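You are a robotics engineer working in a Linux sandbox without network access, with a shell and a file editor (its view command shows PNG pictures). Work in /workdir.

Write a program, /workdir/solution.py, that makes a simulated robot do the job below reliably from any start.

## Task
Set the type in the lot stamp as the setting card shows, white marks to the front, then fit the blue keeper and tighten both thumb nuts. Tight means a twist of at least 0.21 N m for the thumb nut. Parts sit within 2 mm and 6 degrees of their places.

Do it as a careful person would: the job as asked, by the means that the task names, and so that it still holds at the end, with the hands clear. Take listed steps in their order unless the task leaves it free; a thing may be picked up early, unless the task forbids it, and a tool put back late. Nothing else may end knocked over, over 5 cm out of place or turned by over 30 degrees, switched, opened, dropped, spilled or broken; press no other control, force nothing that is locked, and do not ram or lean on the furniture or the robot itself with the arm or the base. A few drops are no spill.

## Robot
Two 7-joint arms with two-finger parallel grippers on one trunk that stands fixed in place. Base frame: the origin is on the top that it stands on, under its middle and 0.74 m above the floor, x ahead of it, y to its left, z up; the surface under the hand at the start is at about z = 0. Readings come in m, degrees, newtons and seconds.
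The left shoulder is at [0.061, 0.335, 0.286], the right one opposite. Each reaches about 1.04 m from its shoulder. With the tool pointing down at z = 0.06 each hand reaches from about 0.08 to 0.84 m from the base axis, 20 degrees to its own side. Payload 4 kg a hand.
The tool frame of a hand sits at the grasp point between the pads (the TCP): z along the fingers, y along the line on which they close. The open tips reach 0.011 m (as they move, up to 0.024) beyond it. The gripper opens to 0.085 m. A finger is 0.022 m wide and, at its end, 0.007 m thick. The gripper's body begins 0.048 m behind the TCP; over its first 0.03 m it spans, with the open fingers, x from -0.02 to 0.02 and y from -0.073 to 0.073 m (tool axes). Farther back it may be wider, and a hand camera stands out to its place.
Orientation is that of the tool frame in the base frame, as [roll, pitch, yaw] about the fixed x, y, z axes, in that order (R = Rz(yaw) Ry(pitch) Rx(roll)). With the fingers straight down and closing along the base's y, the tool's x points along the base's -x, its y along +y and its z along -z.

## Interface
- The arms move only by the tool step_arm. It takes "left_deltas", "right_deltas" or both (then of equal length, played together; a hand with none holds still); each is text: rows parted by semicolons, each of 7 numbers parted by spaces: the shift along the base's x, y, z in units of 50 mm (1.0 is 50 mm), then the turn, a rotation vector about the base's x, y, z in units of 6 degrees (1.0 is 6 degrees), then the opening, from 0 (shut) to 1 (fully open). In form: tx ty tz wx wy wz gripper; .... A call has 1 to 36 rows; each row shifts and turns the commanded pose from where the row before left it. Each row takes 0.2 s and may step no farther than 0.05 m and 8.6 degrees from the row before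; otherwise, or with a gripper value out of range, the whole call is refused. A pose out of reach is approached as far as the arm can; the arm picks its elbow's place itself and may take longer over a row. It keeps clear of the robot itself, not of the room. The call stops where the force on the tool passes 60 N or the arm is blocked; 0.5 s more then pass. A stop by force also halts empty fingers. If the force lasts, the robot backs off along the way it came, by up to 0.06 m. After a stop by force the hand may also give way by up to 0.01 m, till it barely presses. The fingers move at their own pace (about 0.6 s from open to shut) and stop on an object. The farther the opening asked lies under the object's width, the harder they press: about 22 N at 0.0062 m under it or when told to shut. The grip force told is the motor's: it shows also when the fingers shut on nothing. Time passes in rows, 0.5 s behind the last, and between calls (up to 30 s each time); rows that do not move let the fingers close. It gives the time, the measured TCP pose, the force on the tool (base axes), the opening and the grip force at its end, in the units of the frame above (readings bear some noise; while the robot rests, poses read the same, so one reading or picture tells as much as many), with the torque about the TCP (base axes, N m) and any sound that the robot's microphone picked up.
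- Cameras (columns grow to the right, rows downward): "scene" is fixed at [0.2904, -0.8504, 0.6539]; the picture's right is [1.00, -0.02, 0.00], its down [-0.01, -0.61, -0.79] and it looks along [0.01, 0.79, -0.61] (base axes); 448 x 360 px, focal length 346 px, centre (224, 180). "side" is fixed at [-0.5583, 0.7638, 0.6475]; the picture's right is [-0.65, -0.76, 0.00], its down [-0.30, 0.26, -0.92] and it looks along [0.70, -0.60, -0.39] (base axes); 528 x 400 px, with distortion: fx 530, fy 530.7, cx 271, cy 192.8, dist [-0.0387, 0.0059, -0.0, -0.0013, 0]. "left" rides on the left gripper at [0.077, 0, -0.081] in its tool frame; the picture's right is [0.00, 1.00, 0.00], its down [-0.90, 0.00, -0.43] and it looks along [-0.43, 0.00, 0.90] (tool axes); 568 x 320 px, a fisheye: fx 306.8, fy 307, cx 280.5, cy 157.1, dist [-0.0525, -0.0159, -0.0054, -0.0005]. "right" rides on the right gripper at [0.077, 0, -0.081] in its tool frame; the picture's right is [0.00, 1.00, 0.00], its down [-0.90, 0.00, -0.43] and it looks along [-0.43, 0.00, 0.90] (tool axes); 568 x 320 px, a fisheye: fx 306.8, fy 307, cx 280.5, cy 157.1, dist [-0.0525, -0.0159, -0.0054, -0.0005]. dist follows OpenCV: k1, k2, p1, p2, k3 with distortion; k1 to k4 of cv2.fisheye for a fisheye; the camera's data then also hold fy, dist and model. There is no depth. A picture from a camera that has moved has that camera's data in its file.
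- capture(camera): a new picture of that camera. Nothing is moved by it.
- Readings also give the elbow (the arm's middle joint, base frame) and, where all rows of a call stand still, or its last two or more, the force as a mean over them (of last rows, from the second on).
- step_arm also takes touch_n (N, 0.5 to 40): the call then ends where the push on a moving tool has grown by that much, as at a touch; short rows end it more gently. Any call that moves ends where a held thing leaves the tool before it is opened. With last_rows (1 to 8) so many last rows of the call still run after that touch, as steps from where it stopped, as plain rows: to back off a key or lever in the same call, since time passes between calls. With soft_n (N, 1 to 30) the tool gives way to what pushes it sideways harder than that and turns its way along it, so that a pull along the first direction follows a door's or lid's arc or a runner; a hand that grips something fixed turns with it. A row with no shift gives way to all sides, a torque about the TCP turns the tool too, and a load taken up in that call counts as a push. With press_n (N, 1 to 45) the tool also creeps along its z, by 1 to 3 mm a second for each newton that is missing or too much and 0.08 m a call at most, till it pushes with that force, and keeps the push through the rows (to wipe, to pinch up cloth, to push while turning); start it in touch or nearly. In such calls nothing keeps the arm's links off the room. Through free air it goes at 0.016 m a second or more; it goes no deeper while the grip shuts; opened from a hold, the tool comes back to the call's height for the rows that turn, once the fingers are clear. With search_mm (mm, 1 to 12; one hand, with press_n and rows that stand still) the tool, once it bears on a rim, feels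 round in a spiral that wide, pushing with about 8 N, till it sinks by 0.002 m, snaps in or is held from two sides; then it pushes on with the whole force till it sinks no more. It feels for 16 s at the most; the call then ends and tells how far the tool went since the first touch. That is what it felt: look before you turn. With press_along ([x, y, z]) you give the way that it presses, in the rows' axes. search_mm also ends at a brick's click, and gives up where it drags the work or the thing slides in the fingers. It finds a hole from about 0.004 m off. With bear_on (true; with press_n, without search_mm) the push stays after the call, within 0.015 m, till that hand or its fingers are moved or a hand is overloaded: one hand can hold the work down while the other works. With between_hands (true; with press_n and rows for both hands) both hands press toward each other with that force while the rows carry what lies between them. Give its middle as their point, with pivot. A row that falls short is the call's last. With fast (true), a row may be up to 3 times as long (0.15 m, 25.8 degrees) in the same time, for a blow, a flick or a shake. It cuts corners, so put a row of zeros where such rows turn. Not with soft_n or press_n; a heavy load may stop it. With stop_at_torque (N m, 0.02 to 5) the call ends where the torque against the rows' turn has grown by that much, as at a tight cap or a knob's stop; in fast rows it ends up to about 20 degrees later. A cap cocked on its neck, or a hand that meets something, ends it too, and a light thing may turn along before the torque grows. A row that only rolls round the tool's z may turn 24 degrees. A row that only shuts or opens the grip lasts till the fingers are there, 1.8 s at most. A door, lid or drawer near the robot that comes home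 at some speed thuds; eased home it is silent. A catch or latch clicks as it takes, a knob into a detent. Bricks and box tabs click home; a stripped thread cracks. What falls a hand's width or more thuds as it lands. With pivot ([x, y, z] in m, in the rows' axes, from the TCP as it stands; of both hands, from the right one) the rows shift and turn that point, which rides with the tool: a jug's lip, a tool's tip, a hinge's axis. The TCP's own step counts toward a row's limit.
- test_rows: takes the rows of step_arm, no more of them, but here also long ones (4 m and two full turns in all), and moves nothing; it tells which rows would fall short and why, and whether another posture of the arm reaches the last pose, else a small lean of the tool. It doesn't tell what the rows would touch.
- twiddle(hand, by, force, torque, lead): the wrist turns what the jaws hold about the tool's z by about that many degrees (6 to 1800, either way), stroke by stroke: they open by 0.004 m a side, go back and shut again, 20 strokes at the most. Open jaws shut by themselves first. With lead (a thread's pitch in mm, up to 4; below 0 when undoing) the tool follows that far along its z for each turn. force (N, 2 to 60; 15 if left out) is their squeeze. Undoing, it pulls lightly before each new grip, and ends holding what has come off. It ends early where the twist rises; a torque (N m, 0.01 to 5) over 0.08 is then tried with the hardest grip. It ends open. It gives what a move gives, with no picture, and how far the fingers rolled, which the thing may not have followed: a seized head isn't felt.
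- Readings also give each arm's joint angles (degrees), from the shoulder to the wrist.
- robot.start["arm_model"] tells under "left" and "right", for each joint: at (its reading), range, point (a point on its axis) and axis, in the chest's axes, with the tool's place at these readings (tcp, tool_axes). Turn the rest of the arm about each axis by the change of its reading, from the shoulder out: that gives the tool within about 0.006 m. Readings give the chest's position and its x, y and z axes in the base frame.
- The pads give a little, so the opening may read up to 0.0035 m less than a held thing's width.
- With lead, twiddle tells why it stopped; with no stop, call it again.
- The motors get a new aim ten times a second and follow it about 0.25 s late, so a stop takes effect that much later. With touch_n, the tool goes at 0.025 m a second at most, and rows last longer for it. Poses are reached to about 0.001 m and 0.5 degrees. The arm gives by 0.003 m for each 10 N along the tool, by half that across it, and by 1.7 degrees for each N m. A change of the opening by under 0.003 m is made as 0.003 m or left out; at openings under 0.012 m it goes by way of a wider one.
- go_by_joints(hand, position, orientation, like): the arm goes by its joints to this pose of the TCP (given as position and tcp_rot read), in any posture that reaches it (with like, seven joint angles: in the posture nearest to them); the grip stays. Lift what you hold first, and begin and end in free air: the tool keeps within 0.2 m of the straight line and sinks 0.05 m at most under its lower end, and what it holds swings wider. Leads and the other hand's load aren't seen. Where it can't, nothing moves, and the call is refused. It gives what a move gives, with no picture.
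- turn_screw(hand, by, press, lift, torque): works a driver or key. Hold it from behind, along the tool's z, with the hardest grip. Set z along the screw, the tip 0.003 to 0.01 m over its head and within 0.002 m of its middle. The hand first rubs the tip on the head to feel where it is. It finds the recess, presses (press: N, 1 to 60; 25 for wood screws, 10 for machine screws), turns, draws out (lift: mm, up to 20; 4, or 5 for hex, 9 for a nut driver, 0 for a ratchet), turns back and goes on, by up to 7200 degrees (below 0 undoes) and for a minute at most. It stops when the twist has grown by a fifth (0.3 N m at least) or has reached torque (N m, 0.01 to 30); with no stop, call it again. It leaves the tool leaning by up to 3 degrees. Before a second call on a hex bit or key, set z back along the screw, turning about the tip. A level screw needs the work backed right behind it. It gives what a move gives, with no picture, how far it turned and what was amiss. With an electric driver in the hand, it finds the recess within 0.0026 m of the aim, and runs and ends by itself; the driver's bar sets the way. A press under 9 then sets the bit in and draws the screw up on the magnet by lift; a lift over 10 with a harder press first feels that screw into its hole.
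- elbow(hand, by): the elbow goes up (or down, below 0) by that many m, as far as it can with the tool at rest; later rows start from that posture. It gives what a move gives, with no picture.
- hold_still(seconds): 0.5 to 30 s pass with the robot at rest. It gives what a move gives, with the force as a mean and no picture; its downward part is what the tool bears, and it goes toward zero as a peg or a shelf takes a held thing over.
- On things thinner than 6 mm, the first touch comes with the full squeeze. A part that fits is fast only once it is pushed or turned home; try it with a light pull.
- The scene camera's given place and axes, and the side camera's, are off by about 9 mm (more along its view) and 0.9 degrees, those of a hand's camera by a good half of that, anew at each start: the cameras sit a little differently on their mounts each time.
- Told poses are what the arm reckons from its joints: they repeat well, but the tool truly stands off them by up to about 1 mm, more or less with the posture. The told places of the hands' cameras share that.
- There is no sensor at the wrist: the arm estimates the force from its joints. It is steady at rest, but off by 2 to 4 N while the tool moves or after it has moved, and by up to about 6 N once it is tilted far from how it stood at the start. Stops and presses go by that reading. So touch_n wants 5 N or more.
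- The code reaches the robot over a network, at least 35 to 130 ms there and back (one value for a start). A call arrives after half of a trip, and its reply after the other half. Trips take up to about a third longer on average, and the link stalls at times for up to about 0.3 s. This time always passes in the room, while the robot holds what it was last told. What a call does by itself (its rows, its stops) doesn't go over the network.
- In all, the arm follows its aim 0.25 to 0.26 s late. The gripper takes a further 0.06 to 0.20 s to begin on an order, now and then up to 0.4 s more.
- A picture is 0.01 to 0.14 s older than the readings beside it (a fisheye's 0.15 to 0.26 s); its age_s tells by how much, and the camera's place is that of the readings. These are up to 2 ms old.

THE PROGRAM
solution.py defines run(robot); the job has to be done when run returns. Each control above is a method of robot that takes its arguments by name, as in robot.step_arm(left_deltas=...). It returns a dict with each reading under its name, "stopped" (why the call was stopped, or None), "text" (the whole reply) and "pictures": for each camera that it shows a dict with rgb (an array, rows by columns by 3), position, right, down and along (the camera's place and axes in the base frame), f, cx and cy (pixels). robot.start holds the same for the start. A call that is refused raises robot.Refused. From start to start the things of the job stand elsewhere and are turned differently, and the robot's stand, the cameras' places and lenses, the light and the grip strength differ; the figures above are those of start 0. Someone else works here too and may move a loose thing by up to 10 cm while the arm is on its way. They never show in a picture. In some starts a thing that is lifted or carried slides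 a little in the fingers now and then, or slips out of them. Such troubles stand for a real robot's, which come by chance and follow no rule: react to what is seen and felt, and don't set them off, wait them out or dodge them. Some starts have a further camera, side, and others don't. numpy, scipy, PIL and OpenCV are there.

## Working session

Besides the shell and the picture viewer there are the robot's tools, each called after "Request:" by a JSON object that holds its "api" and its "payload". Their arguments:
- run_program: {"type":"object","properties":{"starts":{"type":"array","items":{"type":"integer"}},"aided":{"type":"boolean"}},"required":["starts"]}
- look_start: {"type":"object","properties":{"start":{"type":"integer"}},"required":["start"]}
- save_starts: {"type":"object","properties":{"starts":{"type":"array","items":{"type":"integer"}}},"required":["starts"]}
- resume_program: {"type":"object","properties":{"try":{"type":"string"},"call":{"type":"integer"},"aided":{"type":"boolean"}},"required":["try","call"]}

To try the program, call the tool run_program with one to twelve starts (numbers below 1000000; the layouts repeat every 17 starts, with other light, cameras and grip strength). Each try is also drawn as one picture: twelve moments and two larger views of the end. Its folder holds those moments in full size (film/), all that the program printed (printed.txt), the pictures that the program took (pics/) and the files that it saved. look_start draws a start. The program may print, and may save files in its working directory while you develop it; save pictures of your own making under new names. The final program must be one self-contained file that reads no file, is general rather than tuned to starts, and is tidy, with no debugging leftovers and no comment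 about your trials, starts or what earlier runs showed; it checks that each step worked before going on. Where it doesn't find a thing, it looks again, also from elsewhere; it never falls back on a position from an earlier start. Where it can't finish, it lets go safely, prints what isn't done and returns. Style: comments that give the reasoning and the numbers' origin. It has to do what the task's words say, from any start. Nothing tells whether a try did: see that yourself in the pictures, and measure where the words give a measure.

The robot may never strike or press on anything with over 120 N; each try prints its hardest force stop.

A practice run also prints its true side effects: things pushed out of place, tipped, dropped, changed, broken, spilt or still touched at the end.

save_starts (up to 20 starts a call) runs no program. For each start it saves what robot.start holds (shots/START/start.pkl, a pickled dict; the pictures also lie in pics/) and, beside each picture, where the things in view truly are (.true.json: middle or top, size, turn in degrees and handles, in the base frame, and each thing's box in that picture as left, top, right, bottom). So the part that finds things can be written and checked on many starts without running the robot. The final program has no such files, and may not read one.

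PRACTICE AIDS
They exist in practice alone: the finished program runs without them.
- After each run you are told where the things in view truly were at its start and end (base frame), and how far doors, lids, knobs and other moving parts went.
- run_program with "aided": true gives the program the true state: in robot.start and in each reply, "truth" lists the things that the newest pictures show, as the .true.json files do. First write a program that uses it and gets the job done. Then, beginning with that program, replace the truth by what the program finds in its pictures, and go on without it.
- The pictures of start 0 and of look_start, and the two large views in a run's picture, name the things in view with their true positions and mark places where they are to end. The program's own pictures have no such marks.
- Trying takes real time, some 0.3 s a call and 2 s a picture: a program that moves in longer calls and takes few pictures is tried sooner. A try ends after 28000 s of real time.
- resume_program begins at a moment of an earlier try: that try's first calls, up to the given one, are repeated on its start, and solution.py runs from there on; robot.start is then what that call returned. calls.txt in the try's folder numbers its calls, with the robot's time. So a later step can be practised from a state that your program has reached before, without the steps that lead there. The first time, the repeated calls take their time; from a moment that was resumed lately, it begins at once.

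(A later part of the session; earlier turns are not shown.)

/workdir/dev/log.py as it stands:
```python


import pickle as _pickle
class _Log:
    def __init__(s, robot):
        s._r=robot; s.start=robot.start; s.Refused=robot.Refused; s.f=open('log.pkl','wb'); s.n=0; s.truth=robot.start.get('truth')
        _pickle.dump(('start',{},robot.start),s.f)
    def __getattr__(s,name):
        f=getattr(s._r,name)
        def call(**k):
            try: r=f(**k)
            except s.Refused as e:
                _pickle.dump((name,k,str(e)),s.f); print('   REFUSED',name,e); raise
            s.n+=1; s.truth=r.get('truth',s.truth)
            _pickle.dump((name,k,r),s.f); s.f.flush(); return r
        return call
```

```bash
cd /workdir && wc -l src/*.py dev/*.py && cat build.sh
```

```text
   15 src/00_head.py
  304 src/10_geometry.py
  362 src/20_vision.py
  341 src/30_arm.py
   51 src/40_room.py
  274 src/50_survey.py
  157 src/60_grasp.py
   16 dev/log.py
    2 dev/only_survey.py
   17 dev/survey0.py
   26 dev/survey1.py
   38 dev/trace.py
 1603 total
#!/bin/bash
cd /workdir; cat src/*.py > solution.py
if [ -n "$1" ]; then cat dev/log.py "$@" >> solution.py; fi
cat src/*.py > sol.py
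python3 -c "import ast;ast.parse(open('solution.py').read())"
```

```bash
cd /workdir && cat src/00_head.py src/10_geometry.py src/20_vision.py
```

```text
"""Set the lot stamp: type and spacers as the card shows, then keeper and thumb nuts."""

import collections
import functools
import itertools

import cv2
import numpy as np
from numpy.linalg import norm
from scipy.optimize import linear_sum_assignment
from scipy.spatial.transform import Rotation


class Trouble(Exception):
    """A step did not work; the caller may try another way."""


# --------------------------------------------------------------------------
# Poses: 4 x 4 matrices, lengths in metres, angles in degrees
# --------------------------------------------------------------------------

X, Y, Z = np.eye(3)


def pose(position=(0, 0, 0), rotation=np.eye(3)):
    result = np.eye(4)
    result[:3, :3], result[:3, 3] = rotation, position
    return result


def shift(x=0.0, y=0.0, z=0.0):
    return pose((x, y, z))


def rotation_of(vector):
    return cv2.Rodrigues(np.asarray(vector, float))[0]


def turn(axis, degrees):
    return pose(rotation=rotation_of(np.radians(degrees) * np.asarray(axis, float)))


def nudge(six):
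    """The pose made of a shift and a rotation vector (radians)."""
    return pose(six[:3], rotation_of(six[3:6]))


def inverse(frame):
    return pose(-frame[:3, 3] @ frame[:3, :3], frame[:3, :3].T)


def carry(frame, points):
    """Points given in a frame, expressed in that frame's parent."""
    return np.asarray(points, float) @ frame[:3, :3].T + frame[:3, 3]


def difference(start, end):
    """Shift and rotation vector, in the parent's axes, that lead from start to end."""
    spin = Rotation.from_matrix(end[:3, :3] @ start[:3, :3].T).as_rotvec()
    return end[:3, 3] - start[:3, 3], spin


def advance(start, move, spin):
    return pose(start[:3, 3] + move, rotation_of(spin) @ start[:3, :3])


def between(start, end, stride, swing):
    """Poses on the straight way to end, at most stride metres and swing degrees apart."""
    move, spin = difference(start, end)
    count = int(np.ceil(max(norm(move) / stride, np.degrees(norm(spin)) / swing, 1e-6)))
    return [advance(start, move * k / count, spin * k / count) for k in range(1, count + 1)]


def at_height(frame, z):
    return shift(z=z - frame[2, 3]) @ frame


def heading(frame):
    return np.degrees(np.arctan2(frame[1, 0], frame[0, 0]))


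def lean(frame):
    """Angle between a frame's z and the vertical."""
    return np.degrees(np.arccos(np.clip(frame[2, 2], -1, 1)))


def flat(x, y, yaw=0.0, z=0.0):
    return shift(x, y, z) @ turn(Z, yaw)


def apart(one, other):
    return norm(one[:3, 3] - other[:3, 3])


# Turns an upright frame into a tool that points down, its camera on the +x side.
DOWN = turn(X, 180)


class Shape:
    """A rigid thing: solids that collide and hide, and edges that pictures show."""

    def __init__(self, boxes=(), posts=(), lines=(), rings=(), spacing=0.003):
        """boxes: (low corner, high corner); posts: upright cylinders (x, y, radius,
        bottom, top); lines: (end, end); rings: level circles (x, y, z, radius)."""
        self.boxes = [(np.array(low, float), np.array(high, float)) for low, high in boxes]
        self.posts = list(posts)
        points, tangents = [np.zeros((0, 3))], [np.zeros((0, 3))]
        for a, b in lines:
            a, b = np.array(a, float), np.array(b, float)
            length = norm(b - a)
            # Stay off the corners, where two edges blur into one another.
            end = min(0.0015 / length, 0.5)
            steps = np.linspace(end, 1 - end, max(1, round(length / spacing)))
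            points.append(a + steps[:, None] * (b - a))
            tangents.append(np.tile((b - a) / length, (len(steps), 1)))
        for x, y, z, radius in rings:
            angle = np.linspace(0, 2 * np.pi, max(12, round(6.3 * radius / spacing)), False)
            cos, sin = np.cos(angle), np.sin(angle)
            points.append(np.column_stack([x + radius * cos, y + radius * sin, z + 0 * cos]))
            tangents.append(np.column_stack([-sin, cos, 0 * cos]))
        self.points, self.tangents = np.vstack(points), np.vstack(tangents)
        self.hulls = self.solids()
        self.corners = np.vstack(self.hulls)
        self.middle = (self.corners.min(0) + self.corners.max(0)) / 2
        self.radius = norm(self.corners - self.middle, axis=1).max()

    def distance(self, points):
        """Signed distance of points (own frame) from the solids."""
        best = np.full(points.shape[:-1], np.inf)
        gaps = [np.maximum(low - points, points - high) for low, high in self.boxes]
        for x, y, radius, bottom, top in self.posts:
            outward = np.hypot(points[..., 0] - x, points[..., 1] - y) - radius
            upward = np.maximum(bottom - points[..., 2], points[..., 2] - top)
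            gaps.append(np.stack([outward, upward], -1))
        for gap in gaps:
            outside = norm(np.maximum(gap, 0), axis=-1)
            best = np.minimum(best, outside + np.minimum(gap.max(-1), 0))
        return best

    def hides(self, eye, points, grow):
        """Which points (own frame) lie behind the solids, grown by so much, seen from eye."""
        ray = points - eye + 1e-12
        hidden = np.zeros(len(points), bool)
        for low, high in self.boxes:
            a, b = (low - grow - eye) / ray, (high + grow - eye) / ray
            enter, leave = np.minimum(a, b).max(1), np.maximum(a, b).min(1)
            hidden |= (enter < leave) & (enter < 1) & (leave > 0)
        for x, y, radius, bottom, top in self.posts:
            offset = eye[:2] - (x, y)
            square = (ray[:, :2] ** 2).sum(1)
            middle = -(ray[:, :2] @ offset) / square
            half = np.sqrt(np.maximum(
                middle ** 2 - (offset @ offset - (radius + grow) ** 2) / square, 0))
            a, b = (bottom - grow - eye[2]) / ray[:, 2], (top + grow - eye[2]) / ray[:, 2]
            enter = np.maximum(middle - half, np.minimum(a, b))
            leave = np.minimum(middle + half, np.maximum(a, b))
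            hidden |= (enter < leave) & (enter < 1) & (leave > 0)
        return hidden

    def solids(self):
        """For each solid, points whose convex hull it is."""
        circle = np.linspace(0, 2 * np.pi, 16, False)
        return ([np.array(list(itertools.product(*zip(low, high)))) for low, high in self.boxes]
                + [np.array([(x + radius * np.cos(a), y + radius * np.sin(a), z)
                             for a in circle for z in (bottom, top)])
                   for x, y, radius, bottom, top in self.posts])


def block(length, width, bottom, top, x=0.0, y=0.0):
    return (x - length / 2, y - width / 2, bottom), (x + length / 2, y + width / 2, top)


def rectangle(length, width, z, x=0.0, y=0.0):
    corners = [(x + a * length / 2, y + b * width / 2, z)
               for a, b in ((-1, -1), (1, -1), (1, 1), (-1, 1))]
    return list(zip(corners, corners[1:] + corners[:1]))


def uprights(length, width, bottom, top):
    return [((x, y, bottom), (x, y, top))
            for x in (-length / 2, length / 2) for y in (-width / 2, width / 2)]


# --------------------------------------------------------------------------
# The parts. Their sizes were measured by fitting these outlines to hand-camera
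# pictures. Each frame has its origin under the part's middle, x along the row
# of type from pocket 1 to pocket 12, y to the back and z up.
# --------------------------------------------------------------------------

CHASE_TOP, BOSS_TOP, STUD_TOP, POCKET_FLOOR = 0.0326, 0.046, 0.066, 0.020
POCKETS = (np.arange(12) - 5.5) * 0.017
STUDS = (-0.122, 0.122)
CHASE_SOLIDS = dict(
    boxes=[block(0.280, 0.056, 0, CHASE_TOP)],
    posts=[post for x in STUDS
           for post in ((x, 0, 0.0125, 0, BOSS_TOP), (x, 0, 0.003, 0, STUD_TOP))])
CHASE_OUTLINE = Shape(**CHASE_SOLIDS, lines=rectangle(0.280, 0.056, CHASE_TOP), spacing=0.004)
CHASE = Shape(
    **CHASE_SOLIDS,
    lines=rectangle(0.280, 0.056, CHASE_TOP)
    + [line for x in POCKETS for line in rectangle(0.0148, 0.0208, CHASE_TOP, x)],
    rings=[(x, 0, BOSS_TOP, 0.0125) for x in STUDS])

SHANK = (0.014, 0.020, 0.026)       # of type and spacers: along the row, across it, height
HEAD_WIDTH = 0.015


def slug(height):
    """A piece of type or a spacer: a shank with two shoulders and a narrower head."""
    thick, wide, shoulder = SHANK
    half = [(wide / 2, 0), (wide / 2, shoulder), (HEAD_WIDTH / 2, shoulder),
            (HEAD_WIDTH / 2, height)]
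    profile = half + [(-y, z) for y, z in half[::-1]]
    lines = [((-thick / 2, y, z), (thick / 2, y, z)) for y, z in profile]
    lines += [((x, *a), (x, *b)) for a, b in zip(profile, profile[1:] + profile[:1])
              for x in (-thick / 2, thick / 2)]
    return Shape([block(thick, wide, 0, shoulder), block(thick, HEAD_WIDTH, 0, height)],
                 lines=lines, spacing=0.0015)


TYPE_HEIGHT, SPACER_HEIGHT = 0.038, 0.034
TYPE, SPACER = slug(TYPE_HEIGHT), slug(SPACER_HEIGHT)

HOLDER_FLOOR, HOLDER_TOP = 0.008, 0.016
HOLDER_SEATS = (np.arange(5) - 2) * 0.042
HOLDER = Shape([block(0.206, 0.040, 0, HOLDER_TOP)], spacing=0.004,
               lines=rectangle(0.206, 0.040, HOLDER_TOP) + rectangle(0.206, 0.040, 0))

KEEPER_WIDTH, KEEPER_THICK = 0.044, 0.008
KEEPER = Shape(
    [block(0.276, 0.0135, 0, KEEPER_THICK, y=y) for y in (-0.01525, 0.01525)]
    + [block(0.0345, KEEPER_WIDTH, 0, KEEPER_THICK, x=x) for x in (-0.12075, 0.12075)],
    lines=[line for z in (0, KEEPER_THICK)
           for line in rectangle(0.276, KEEPER_WIDTH, z) + rectangle(0.207, 0.017, z)],
    rings=[(x, 0, KEEPER_THICK, 0.0044) for x in STUDS])

NUT_WIDTH, NUT_HEIGHT = 0.028, 0.016
NUT = Shape(posts=[(0, 0, NUT_WIDTH / 2, 0, NUT_HEIGHT)], spacing=0.002,
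            rings=[(0, 0, z, r) for z in (0, NUT_HEIGHT) for r in (NUT_WIDTH / 2, 0.0033)])

# The card leans back by 30 degrees. Its frame has its origin in the middle of the lower
# edge, y up the sheet and z out of it; the solid takes in the prop behind it.
CARD_STANCE = shift(z=0.0057) @ turn(X, 60)
CELLS, CELL_SIZE = (np.arange(12) - 5.5) * 0.0327, (0.0305, 0.044)
FRONT_ROW, MIRRORED_ROW = 0.081, 0.177
CARD = Shape([block(0.420, 0.306, -0.17, 0, y=0.147)], spacing=0.008,
             lines=rectangle(0.420, 0.300, 0, y=0.150)
             + rectangle(0.390, CELL_SIZE[1], 0, y=FRONT_ROW)
             + rectangle(0.390, CELL_SIZE[1], 0, y=MIRRORED_ROW))


class Thing:
    """A shape at a pose in the base frame."""

    def __init__(self, shape, frame, name=""):
        self.shape, self.frame, self.name = shape, frame, name
        self.glyph = None       # of a piece of type: its sign, as the card prints it

    @property
    def middle(self):
        return carry(self.frame, self.shape.middle)

    def distance(self, points):
        return self.shape.distance(carry(inverse(self.frame), points))

    def hides(self, eye, points, grow):
        back = inverse(self.frame)
        return self.shape.hides(carry(back, eye), carry(back, points), grow)


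# --------------------------------------------------------------------------
# The gripper, in its tool frame
# --------------------------------------------------------------------------

FULL_OPENING = 0.085


def tip_reach(opening):
    """How far the fingertips reach past the TCP: 11 mm when open, 24 mm when shut,
    on the arc of a 62 mm link."""
    return 0.024 - 0.062 + np.sqrt(0.062 ** 2 - (opening / 2 - 0.0045) ** 2)


def finger_boxes(opening):
    """Pad, finger back and linkage on either side, as (low corner, high corner)."""
    tip, gap = tip_reach(opening), opening / 2
    one_side = [((-0.011, gap, tip - 0.038), (0.011, gap + 0.007, tip)),
                ((-0.008, gap + 0.004, tip - 0.040), (0.008, gap + 0.014, tip - 0.012)),
                ((-0.018, gap, -0.060), (0.018, gap + 0.036, tip - 0.034))]
    return one_side + [((low[0], -high[1], low[2]), (high[0], -low[1], high[2]))
                       for low, high in one_side]


def box_points(low, high, spacing):
    """Points all over a box's surface."""
    axes = [np.linspace(a, b, int(np.ceil((b - a) / spacing)) + 1) for a, b in zip(low, high)]
    grid = np.array(list(itertools.product(*axes)))
    return grid[(np.isclose(grid, low) | np.isclose(grid, high)).any(1)]


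# The rest of the hand, as the side camera shows it, with about 5 mm to spare: knuckle
# housing, camera block, cable block, the wrist's own camera and the wrist.
HAND_BODY = np.vstack(
    [box_points(low, high, 0.025) for low, high in (
        ((-0.025, -0.065, -0.080), (0.025, 0.065, -0.045)),
        ((0.050, -0.025, -0.122), (0.107, 0.025, -0.072)),
        ((-0.063, -0.020, -0.125), (-0.040, 0.020, -0.070)),
        ((0.040, -0.050, -0.175), (0.085, 0.050, -0.135)))]
    + [[(0.048 * np.cos(a), 0.048 * np.sin(a), z) for a in np.linspace(0, 2 * np.pi, 12, False)]
       for z in np.arange(-0.31, -0.07, 0.026)])


@functools.lru_cache
def hand_points(opening):
    """Points over the whole hand; close together on the pads, which work in tight places."""
    boxes = finger_boxes(opening)
    return np.vstack([box_points(low, high, spacing)
                      for (low, high), spacing in zip(boxes, (0.0056, 0.008, 0.018) * 2)]
                     + [HAND_BODY])


# --------------------------------------------------------------------------
# Pictures and outline fitting
# --------------------------------------------------------------------------

# Colours as log(red / green) + i log(blue / green), less the same for the bench's mat:
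# that takes out both the light's strength and the camera's cast. Medians over many pictures.
GREY, WOOD, BRASS, BLUE = 0.18 + 0.14j, 0.39 - 0.09j, 0.38 - 0.52j, -0.15 + 0.32j


def camera_pose(picture):
    axes = np.column_stack([picture["right"], picture["down"], picture["along"]])
    left, _, right = np.linalg.svd(axes)
    return pose(picture["position"], left @ right)


class View:
    """One picture of a hand camera, with the state of that hand."""

    def __init__(self, picture, arm, opening):
        self.rgb = np.asarray(picture["rgb"], np.float32)
        self.arm, self.opening = arm, opening
        self.told = camera_pose(picture)
        self.tool = self.told @ inverse(arm.mount)
        self.focal = np.array([picture["f"], picture.get("fy", picture["f"])])
        self.centre = np.array([picture["cx"], picture["cy"]])
        self.warp = np.r_[np.asarray(picture["dist"])[3::-1], 1.0]
        self.clear = self.clear_pixels()
        red, green, blue = cv2.split(np.log(cv2.GaussianBlur(self.rgb, (0, 0), 0.8) + 4))
        tint = red - green + 1j * (blue - green)
        # The mat is the bright one of the green things; the wall behind it is a dark green.
        mat = (tint.real < -0.12) & (tint.imag < -0.02) & (self.clear > 0)
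        mat = mat & (green > np.percentile(green[mat], 80) - 0.5) if mat.any() else self.clear > 0
        self.tint = tint - np.median(tint.real[mat]) - 1j * np.median(tint.imag[mat])
        self.light = green - np.median(green[mat])

    @property
    def camera(self):
        return self.told @ self.arm.mount_error
< truncated lines 360-400 >
...s), 0)
        return mask

    def shows(self, colour):
        """For each pixel, from -1 if it is not of that colour to 1 if it is; 0 if hidden."""
        ratio = self.tint / colour
        # Brass and wood lie 40 degrees of hue apart; paper, steel and type all count as grey.
        share = np.clip(1.2 * ratio.real, 0, 1) * (
            np.abs(np.angle(ratio)) < np.radians(30 if colour == GREY else 20))
        return ((2 * share - 1) * self.clear).astype(np.float32)

    def sees(self, points, others=()):
        """Which points are in the clear part of the picture and behind none of the others."""
        seen = sample(self.clear, self.project(points), cv2.INTER_NEAREST) > 0
        for other in others:
            seen &= ~other.hides(self.eye, points, 0.0008)
        return seen

    def paint(self, points, image=None):
        return sample(self.rgb if image is None else image, self.project(points))


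def sample(image, pixels, method=cv2.INTER_LINEAR):
    """An image's values at an array of (column, row) pixels; 0 outside it."""
    pixels = np.asarray(pixels, np.float32)
    count = pixels.size // 2
    # OpenCV takes a map of at most 32767 rows and columns.
    table = np.zeros((count // 1024 + 1, 1024, 2), np.float32)
    table.reshape(-1, 2)[:count] = pixels.reshape(-1, 2)
    values = cv2.remap(image, table, None, method)
    values = values.reshape(-1, *image.shape[2:])[:count]
    return values.reshape(*pixels.shape[:-1], *image.shape[2:])


class Edges:
    """The edges of a thing as found in one view, within reach pixels of where they should be."""

    def __init__(self, view, shape, frame, reach, others=()):
        points = carry(frame, shape.points)
        seen = view.sees(points, others)
        seen &= ~Thing(shape, frame).hides(view.eye, points, -0.0001)
        points, tangents = points[seen], shape.tangents[seen] @ frame[:3, :3].T
        pixels = view.project(points)
        along = view.project(points + 1e-4 * tangents) - pixels
        along /= norm(along, axis=1, keepdims=True) + 1e-12
        normal = np.column_stack([-along[:, 1], along[:, 0]])

        # The colour profile across each edge, averaged over 4 px along it against the grain.
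        steps = np.arange(-reach - 1, reach + 1.01, 0.25)
        across = pixels[:, None] + steps[None, :, None] * normal[:, None]
        profile = np.mean([sample(view.rgb, across + k * along[:, None], cv2.INTER_CUBIC)
                           for k in (-1.5, -0.5, 0.5, 1.5)], 0)
        slope, steps = norm(profile[:, 4:] - profile[:, :-4], axis=2), steps[2:-2]
        peaks = np.zeros_like(slope)
        peaks[:, 1:-1] = (slope[:, 1:-1] >= slope[:, :-2]) & (slope[:, 1:-1] > slope[:, 2:])
        # The strongest step wins, with a leaning to the nearer ones.
        merit = slope * peaks * np.exp(-0.5 * (steps / (0.8 * reach)) ** 2)
        index, best = np.arange(len(points)), np.clip(merit.argmax(1), 1, len(steps) - 2)
        before, top, after = (slope[index, best + k] for k in (-1, 0, 1))
        vertex = np.clip(0.5 * (before - after) / (before - 2 * top + after - 1e-9), -1, 1)
        offset = steps[best] + 0.25 * vertex
        found = (top > 7) & (peaks[index, best] > 0)    # grain makes steps of up to 7 levels

        self.view, self.expected = view, len(points)
        self.points, self.normal = shape.points[seen][found], normal[found]
        self.pixels = pixels[found] + offset[found, None] * self.normal

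    def errors(self, frame, camera=None):
        pixels = self.view.project(carry(frame, self.points), camera)
        return ((pixels - self.pixels) * self.normal).sum(1)


def adjust(errors, values, spread, scale):
    """Robust least squares. spread is each value's prior deviation from 0 (0 keeps it fixed);
    errors much above scale pixels count as wrong matches."""
    values, spread = np.array(values, float), np.asarray(spread, float)
    free = np.flatnonzero(spread > 0)
    for _ in range(4):
        base = errors(values)
        slopes = np.column_stack([(errors(values + 1e-6 * np.eye(len(values))[k]) - base) / 1e-6
                                  for k in free])
        weighted = slopes.T / (1 + (base / scale) ** 2)
        prior = 1 / spread[free] ** 2
        values[free] -= np.linalg.solve(weighted @ slopes + np.diag(prior),
                                        weighted @ base + prior * values[free])
    return values


def loose(x=0.0, y=0.0, z=0.0, roll=0.0, pitch=0.0, yaw=0.0):
    """How far a pose may be off, along and about three axes (metres, degrees)."""
    return np.r_[x, y, z, np.radians([roll, pitch, yaw])]


def fit(shape, frame, views, spread, reaches=(4, 2.5, 1.5, 1.5), others=(), pivot=None):
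    """Move a shape onto its edges in the views, about a pivot (a pose; its own frame if left
    out). Gives the new frame and its support: the share of the visible edge points that
    then lie within a pixel of an edge in the pictures."""
    pivot = frame if pivot is None else pivot
    local, change = inverse(pivot) @ frame, np.zeros(6)
    for reach in reaches:
        found = [Edges(view, shape, pivot @ nudge(change) @ local, reach, others)
                 for view in views]

        def errors(values):
            moved = pivot @ nudge(values) @ local
            return np.concatenate([edges.errors(moved) for edges in found])

        change = adjust(errors, change, spread, reach / 4)
    expected = sum(edges.expected for edges in found)
    return pivot @ nudge(change) @ local, (np.abs(errors(change)) < 1).sum() / max(expected, 20)


def calibrate(arm, chase, views):
    """Find how the arm's camera truly sits on its mount, together with the chase's pose,
    from views of the chase from several sides. Gives that pose and the fit's support."""
    values = np.zeros(12)
    start = arm.mount_error
    # The mount is told to about 5 mm and half a degree; twice that leaves it free.
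    spread = np.r_[loose(0.010, 0.010, 0.015, 1, 1, 1), loose(0.02, 0.02, 0.0002, 0, 0, 5)]
    stages = [(CHASE_OUTLINE, reach) for reach in (10, 6, 4, 3)]
    for shape, reach in stages + [(CHASE, reach) for reach in (3, 2, 1.5)]:
        found = [Edges(view, shape, chase @ nudge(values[6:]), reach) for view in views]

        def errors(values):
            return np.concatenate([edges.errors(chase @ nudge(values[6:]),
                                                edges.view.told @ start @ nudge(values))
                                   for edges in found])

        values = adjust(errors, values, spread, reach / 4)
        arm.mount_error = start @ nudge(values)
    support = (np.abs(errors(values)) < 1).sum() / max(sum(e.expected for e in found), 20)
    return chase @ nudge(values[6:]), support


def find_bars(views, colour, size, level, yaws=range(0, 180, 3), open_back=False):
    """Flat rectangles of a colour and size (length, width) at a level, the clearest first,
    as (contrast, frame); contrast is 1 for a whole one with other colours all round it.
    With open_back the colour may go on behind the rectangle."""
    cell, rim = 0.004, 0.016
    (length, width), origin = size, np.array([-0.2, -0.9])
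    grid = origin + cell * np.stack(np.meshgrid(np.arange(300), np.arange(450)), -1)
    points = np.dstack([grid, np.full(grid.shape[:2], level)])
    total, weight = 0, 0.1
    for view in views:
        # Steep, near views are sharper, and less is hidden in them.
        trust = norm(points - view.eye, axis=2) ** -4
        total = total + trust * view.paint(points, view.shows(colour))
        weight = weight + trust * view.paint(points, view.clear)
    plan = (total / weight).astype(np.float32)

    steps = cell * np.arange(-round(length / cell / 2) - 8, round(length / cell / 2) + 9)
    offsets = steps[None] + 1j * steps[:, None]
    contrasts = []
    for yaw in yaws:
        local = offsets * np.exp(-1j * np.radians(yaw))
        outside = np.maximum(np.abs(local.real) - length / 2, np.abs(local.imag) - width / 2)
        inside = np.clip(0.5 - outside / cell, 0, 1)
        ring = (outside > cell) & (outside < rim + cell) & ((local.imag < 0) | (not open_back))
        contrasts.append(cv2.filter2D(plan, -1, inside / inside.sum() - ring / ring.sum()) / 2)
    best, angle = np.max(contrasts, 0), np.argmax(contrasts, 0)
    bars = []
    while best.max() > 0.3 and len(bars) < 6:
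        peak = np.unravel_index(best.argmax(), best.shape)
        bars.append((best[peak], flat(*grid[peak], yaws[angle[peak]])))
        local = np.abs(carry(inverse(bars[-1][1]), points))
        best[(local[..., 0] < 0.8 * length) & (local[..., 1] < width)] = 0
    return bars


def match(shape, frames, moves, views, images):
    """Shift each of the frames, by one of the moves, to where the shape's silhouette covers
    the most of the views' images (1 for its colour, -1 for others). Gives (cover, frame)
    for each, cover being the net area in square metres, as a mean over the views."""
    covers = np.zeros((len(frames), len(moves)))
    for view, image in zip(views, images):
        for cover, frame in zip(covers, frames):
            middle = carry(frame, shape.middle)
            scale = view.focal[0] / norm(middle - view.eye)
            centre, places = view.project(middle), view.project(middle + moves)
            half = int(1.3 * scale * shape.radius) + 2
            margin = int(np.abs(places - centre).max()) + 2
            stencil = np.zeros((2 * half + 1,) * 2, np.float32)
            for hull in shape.hulls:
                pixels = (view.project(carry(frame, hull)) - centre + half) * 16
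                cv2.fillConvexPoly(stencil, cv2.convexHull(pixels.astype(np.int32)), 1, shift=4)
            window = cv2.getRectSubPix(image, (2 * (half + margin) + 1,) * 2, tuple(centre))
            overlap = cv2.matchTemplate(window, stencil, cv2.TM_CCORR)
            cover += sample(overlap, places - centre + margin) / scale ** 2 / len(views)
    return [(cover.max(), shift(*moves[cover.argmax()]) @ frame)
            for cover, frame in zip(covers, frames)]


def stances(shape, point, level):
    """The ways in which a small part may rest at a place: (frame, whether it needs a prop)."""
    if shape is NUT:
        attitudes = [(0, X, 0)] + [(tilt, X, yaw) for tilt in (20, 40, 90)
                                   for yaw in range(0, 360, 30)]
    else:
        attitudes = [(tilt, axis, yaw) for tilt in (0, 30, 45, 60, 75, 90, 110, 180)
                     for axis in ((X, Y) if tilt % 180 else (X,))
                     for yaw in range(0, 360 if tilt % 180 else 180, 15)]
    for tilt, axis, yaw in attitudes:
        frame = flat(*point[:2], yaw) @ turn(axis, tilt) @ shift(*-shape.middle)
        yield shift(z=level - carry(frame, shape.corners)[:, 2].min()) @ frame, tilt % 90 > 0


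def recognise(shapes, point, level, views, colour, others):
    """The part near a point that best explains the views, and the support of its outline."""
    images = [view.shows(colour) for view in views]
    steps = np.arange(-0.018, 0.0181, 0.001)
    moves = np.array([(x, y, 0) for x in steps for y in steps])
    trials = []
    for shape in shapes:
        frames, propped = zip(*stances(shape, point, level))
        found = sorted(zip(match(shape, frames, moves, views, images), propped),
                       key=lambda entry: -entry[0][0])
        for kind in (False, True):
            trials += [(shape, frame, kind) for (_, frame), p in found if p == kind][:6]
    results = []
    for shape, frame, propped in trials:
        spread = loose(0.004, 0.004, 0.002, 10, 10, 10) if propped else loose(0.004, 0.004, yaw=10)
        frame, support = fit(shape, frame, views, spread, others=others,
                             pivot=pose(carry(frame, shape.middle)))
        cover = match(shape, [frame], np.zeros((1, 3)), views, images)[0][0]
        # These parts show about 5 square centimetres. A propped pose has more freedom to
        # fit by chance, so it must do clearly better.
        results.append((cover / 5e-4 + support - 0.12 * propped, support, Thing(shape, frame)))
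    _, support, thing = max(results, key=lambda result: result[0])
    return thing, support


PRINT_STEP = 0.00025    # what a pixel measures in a straightened picture of a face


def straighten(view, face, width, height, step=PRINT_STEP, image=None):
    """A flat face (a frame, z out of it) as seen from straight in front."""
    across, up = (step * (np.arange(n) - (n - 1) / 2) for n in (round(width / step),
                                                                round(height / step)))
    grid = np.stack(np.meshgrid(across, -up, [0]), -1)[:, :, 0]
    return view.paint(carry(face, grid), image)


def card_glyph(view, cell):
    """The white sign in one of the card's cells, cut to its bounds; None for a spacer's cell."""
    size = (CELL_SIZE[0] - 0.004, CELL_SIZE[1] - 0.008, 0.0004)
    if straighten(view, cell, *size, view.shows(BRASS)).mean() > 0:
        return None
    grey = straighten(view, cell, *size).mean(2)
    dark, bright = np.percentile(grey, (20, 98))
    grey = np.clip((grey - dark) / (bright - dark + 1e-6), 0, 1).astype(np.float32)
    count, labels, stats, _ = cv2.connectedComponentsWithStats((grey > 0.5).astype(np.uint8))
    if count < 2:
        raise Trouble("a cell of the card is blank")
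    x, y, width, height, _ = stats[1 + stats[1:, 4].argmax()]
    return grey[y:y + height, x:x + width]


def resemblance(glyph, frame, views):
    """How well a piece of type at frame shows a sign, -1 to 1: as the white mark on its
    front and, mirrored, as its face. Each counts by how squarely and closely it is seen."""
    total, weights = 0.0, 1e-6
    for face, sign, height in ((shift(0, -SHANK[1] / 2, 0.019) @ turn(X, 90), glyph, 0.0100),
                               (shift(z=TYPE_HEIGHT + 0.001), glyph[:, ::-1], 0.0117)):
        face = frame @ face
        for view in views:
            ray = view.eye - face[:3, 3]
            square = ray @ face[:3, 2] / norm(ray)
            if square < 0.3 or not view.sees(carry(face, 0.005 * np.array([X, -X, Y, -Y]))).all():
                continue
            patch = straighten(view, face, 0.0155, 0.017).mean(2).astype(np.float32)
            best = -1
            for stretch in (0.8, 0.9, 1.0, 1.1):
                rows = round(height / PRINT_STEP)
                columns = min(round(stretch * rows * sign.shape[1] / sign.shape[0]), 48)
                template = np.zeros((56, 50), np.float32)
                top, left = (56 - rows) // 2, (50 - columns) // 2
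                template[top:top + rows, left:left + columns] = cv2.resize(sign, (columns, rows))
                template = cv2.GaussianBlur(template, (0, 0), 1.5)
                best = max(best, cv2.matchTemplate(patch, template, cv2.TM_CCOEFF_NORMED).max())
            weight = (square / norm(ray)) ** 2
            total, weights = total + weight * best, weights + weight
    return total / weights
```

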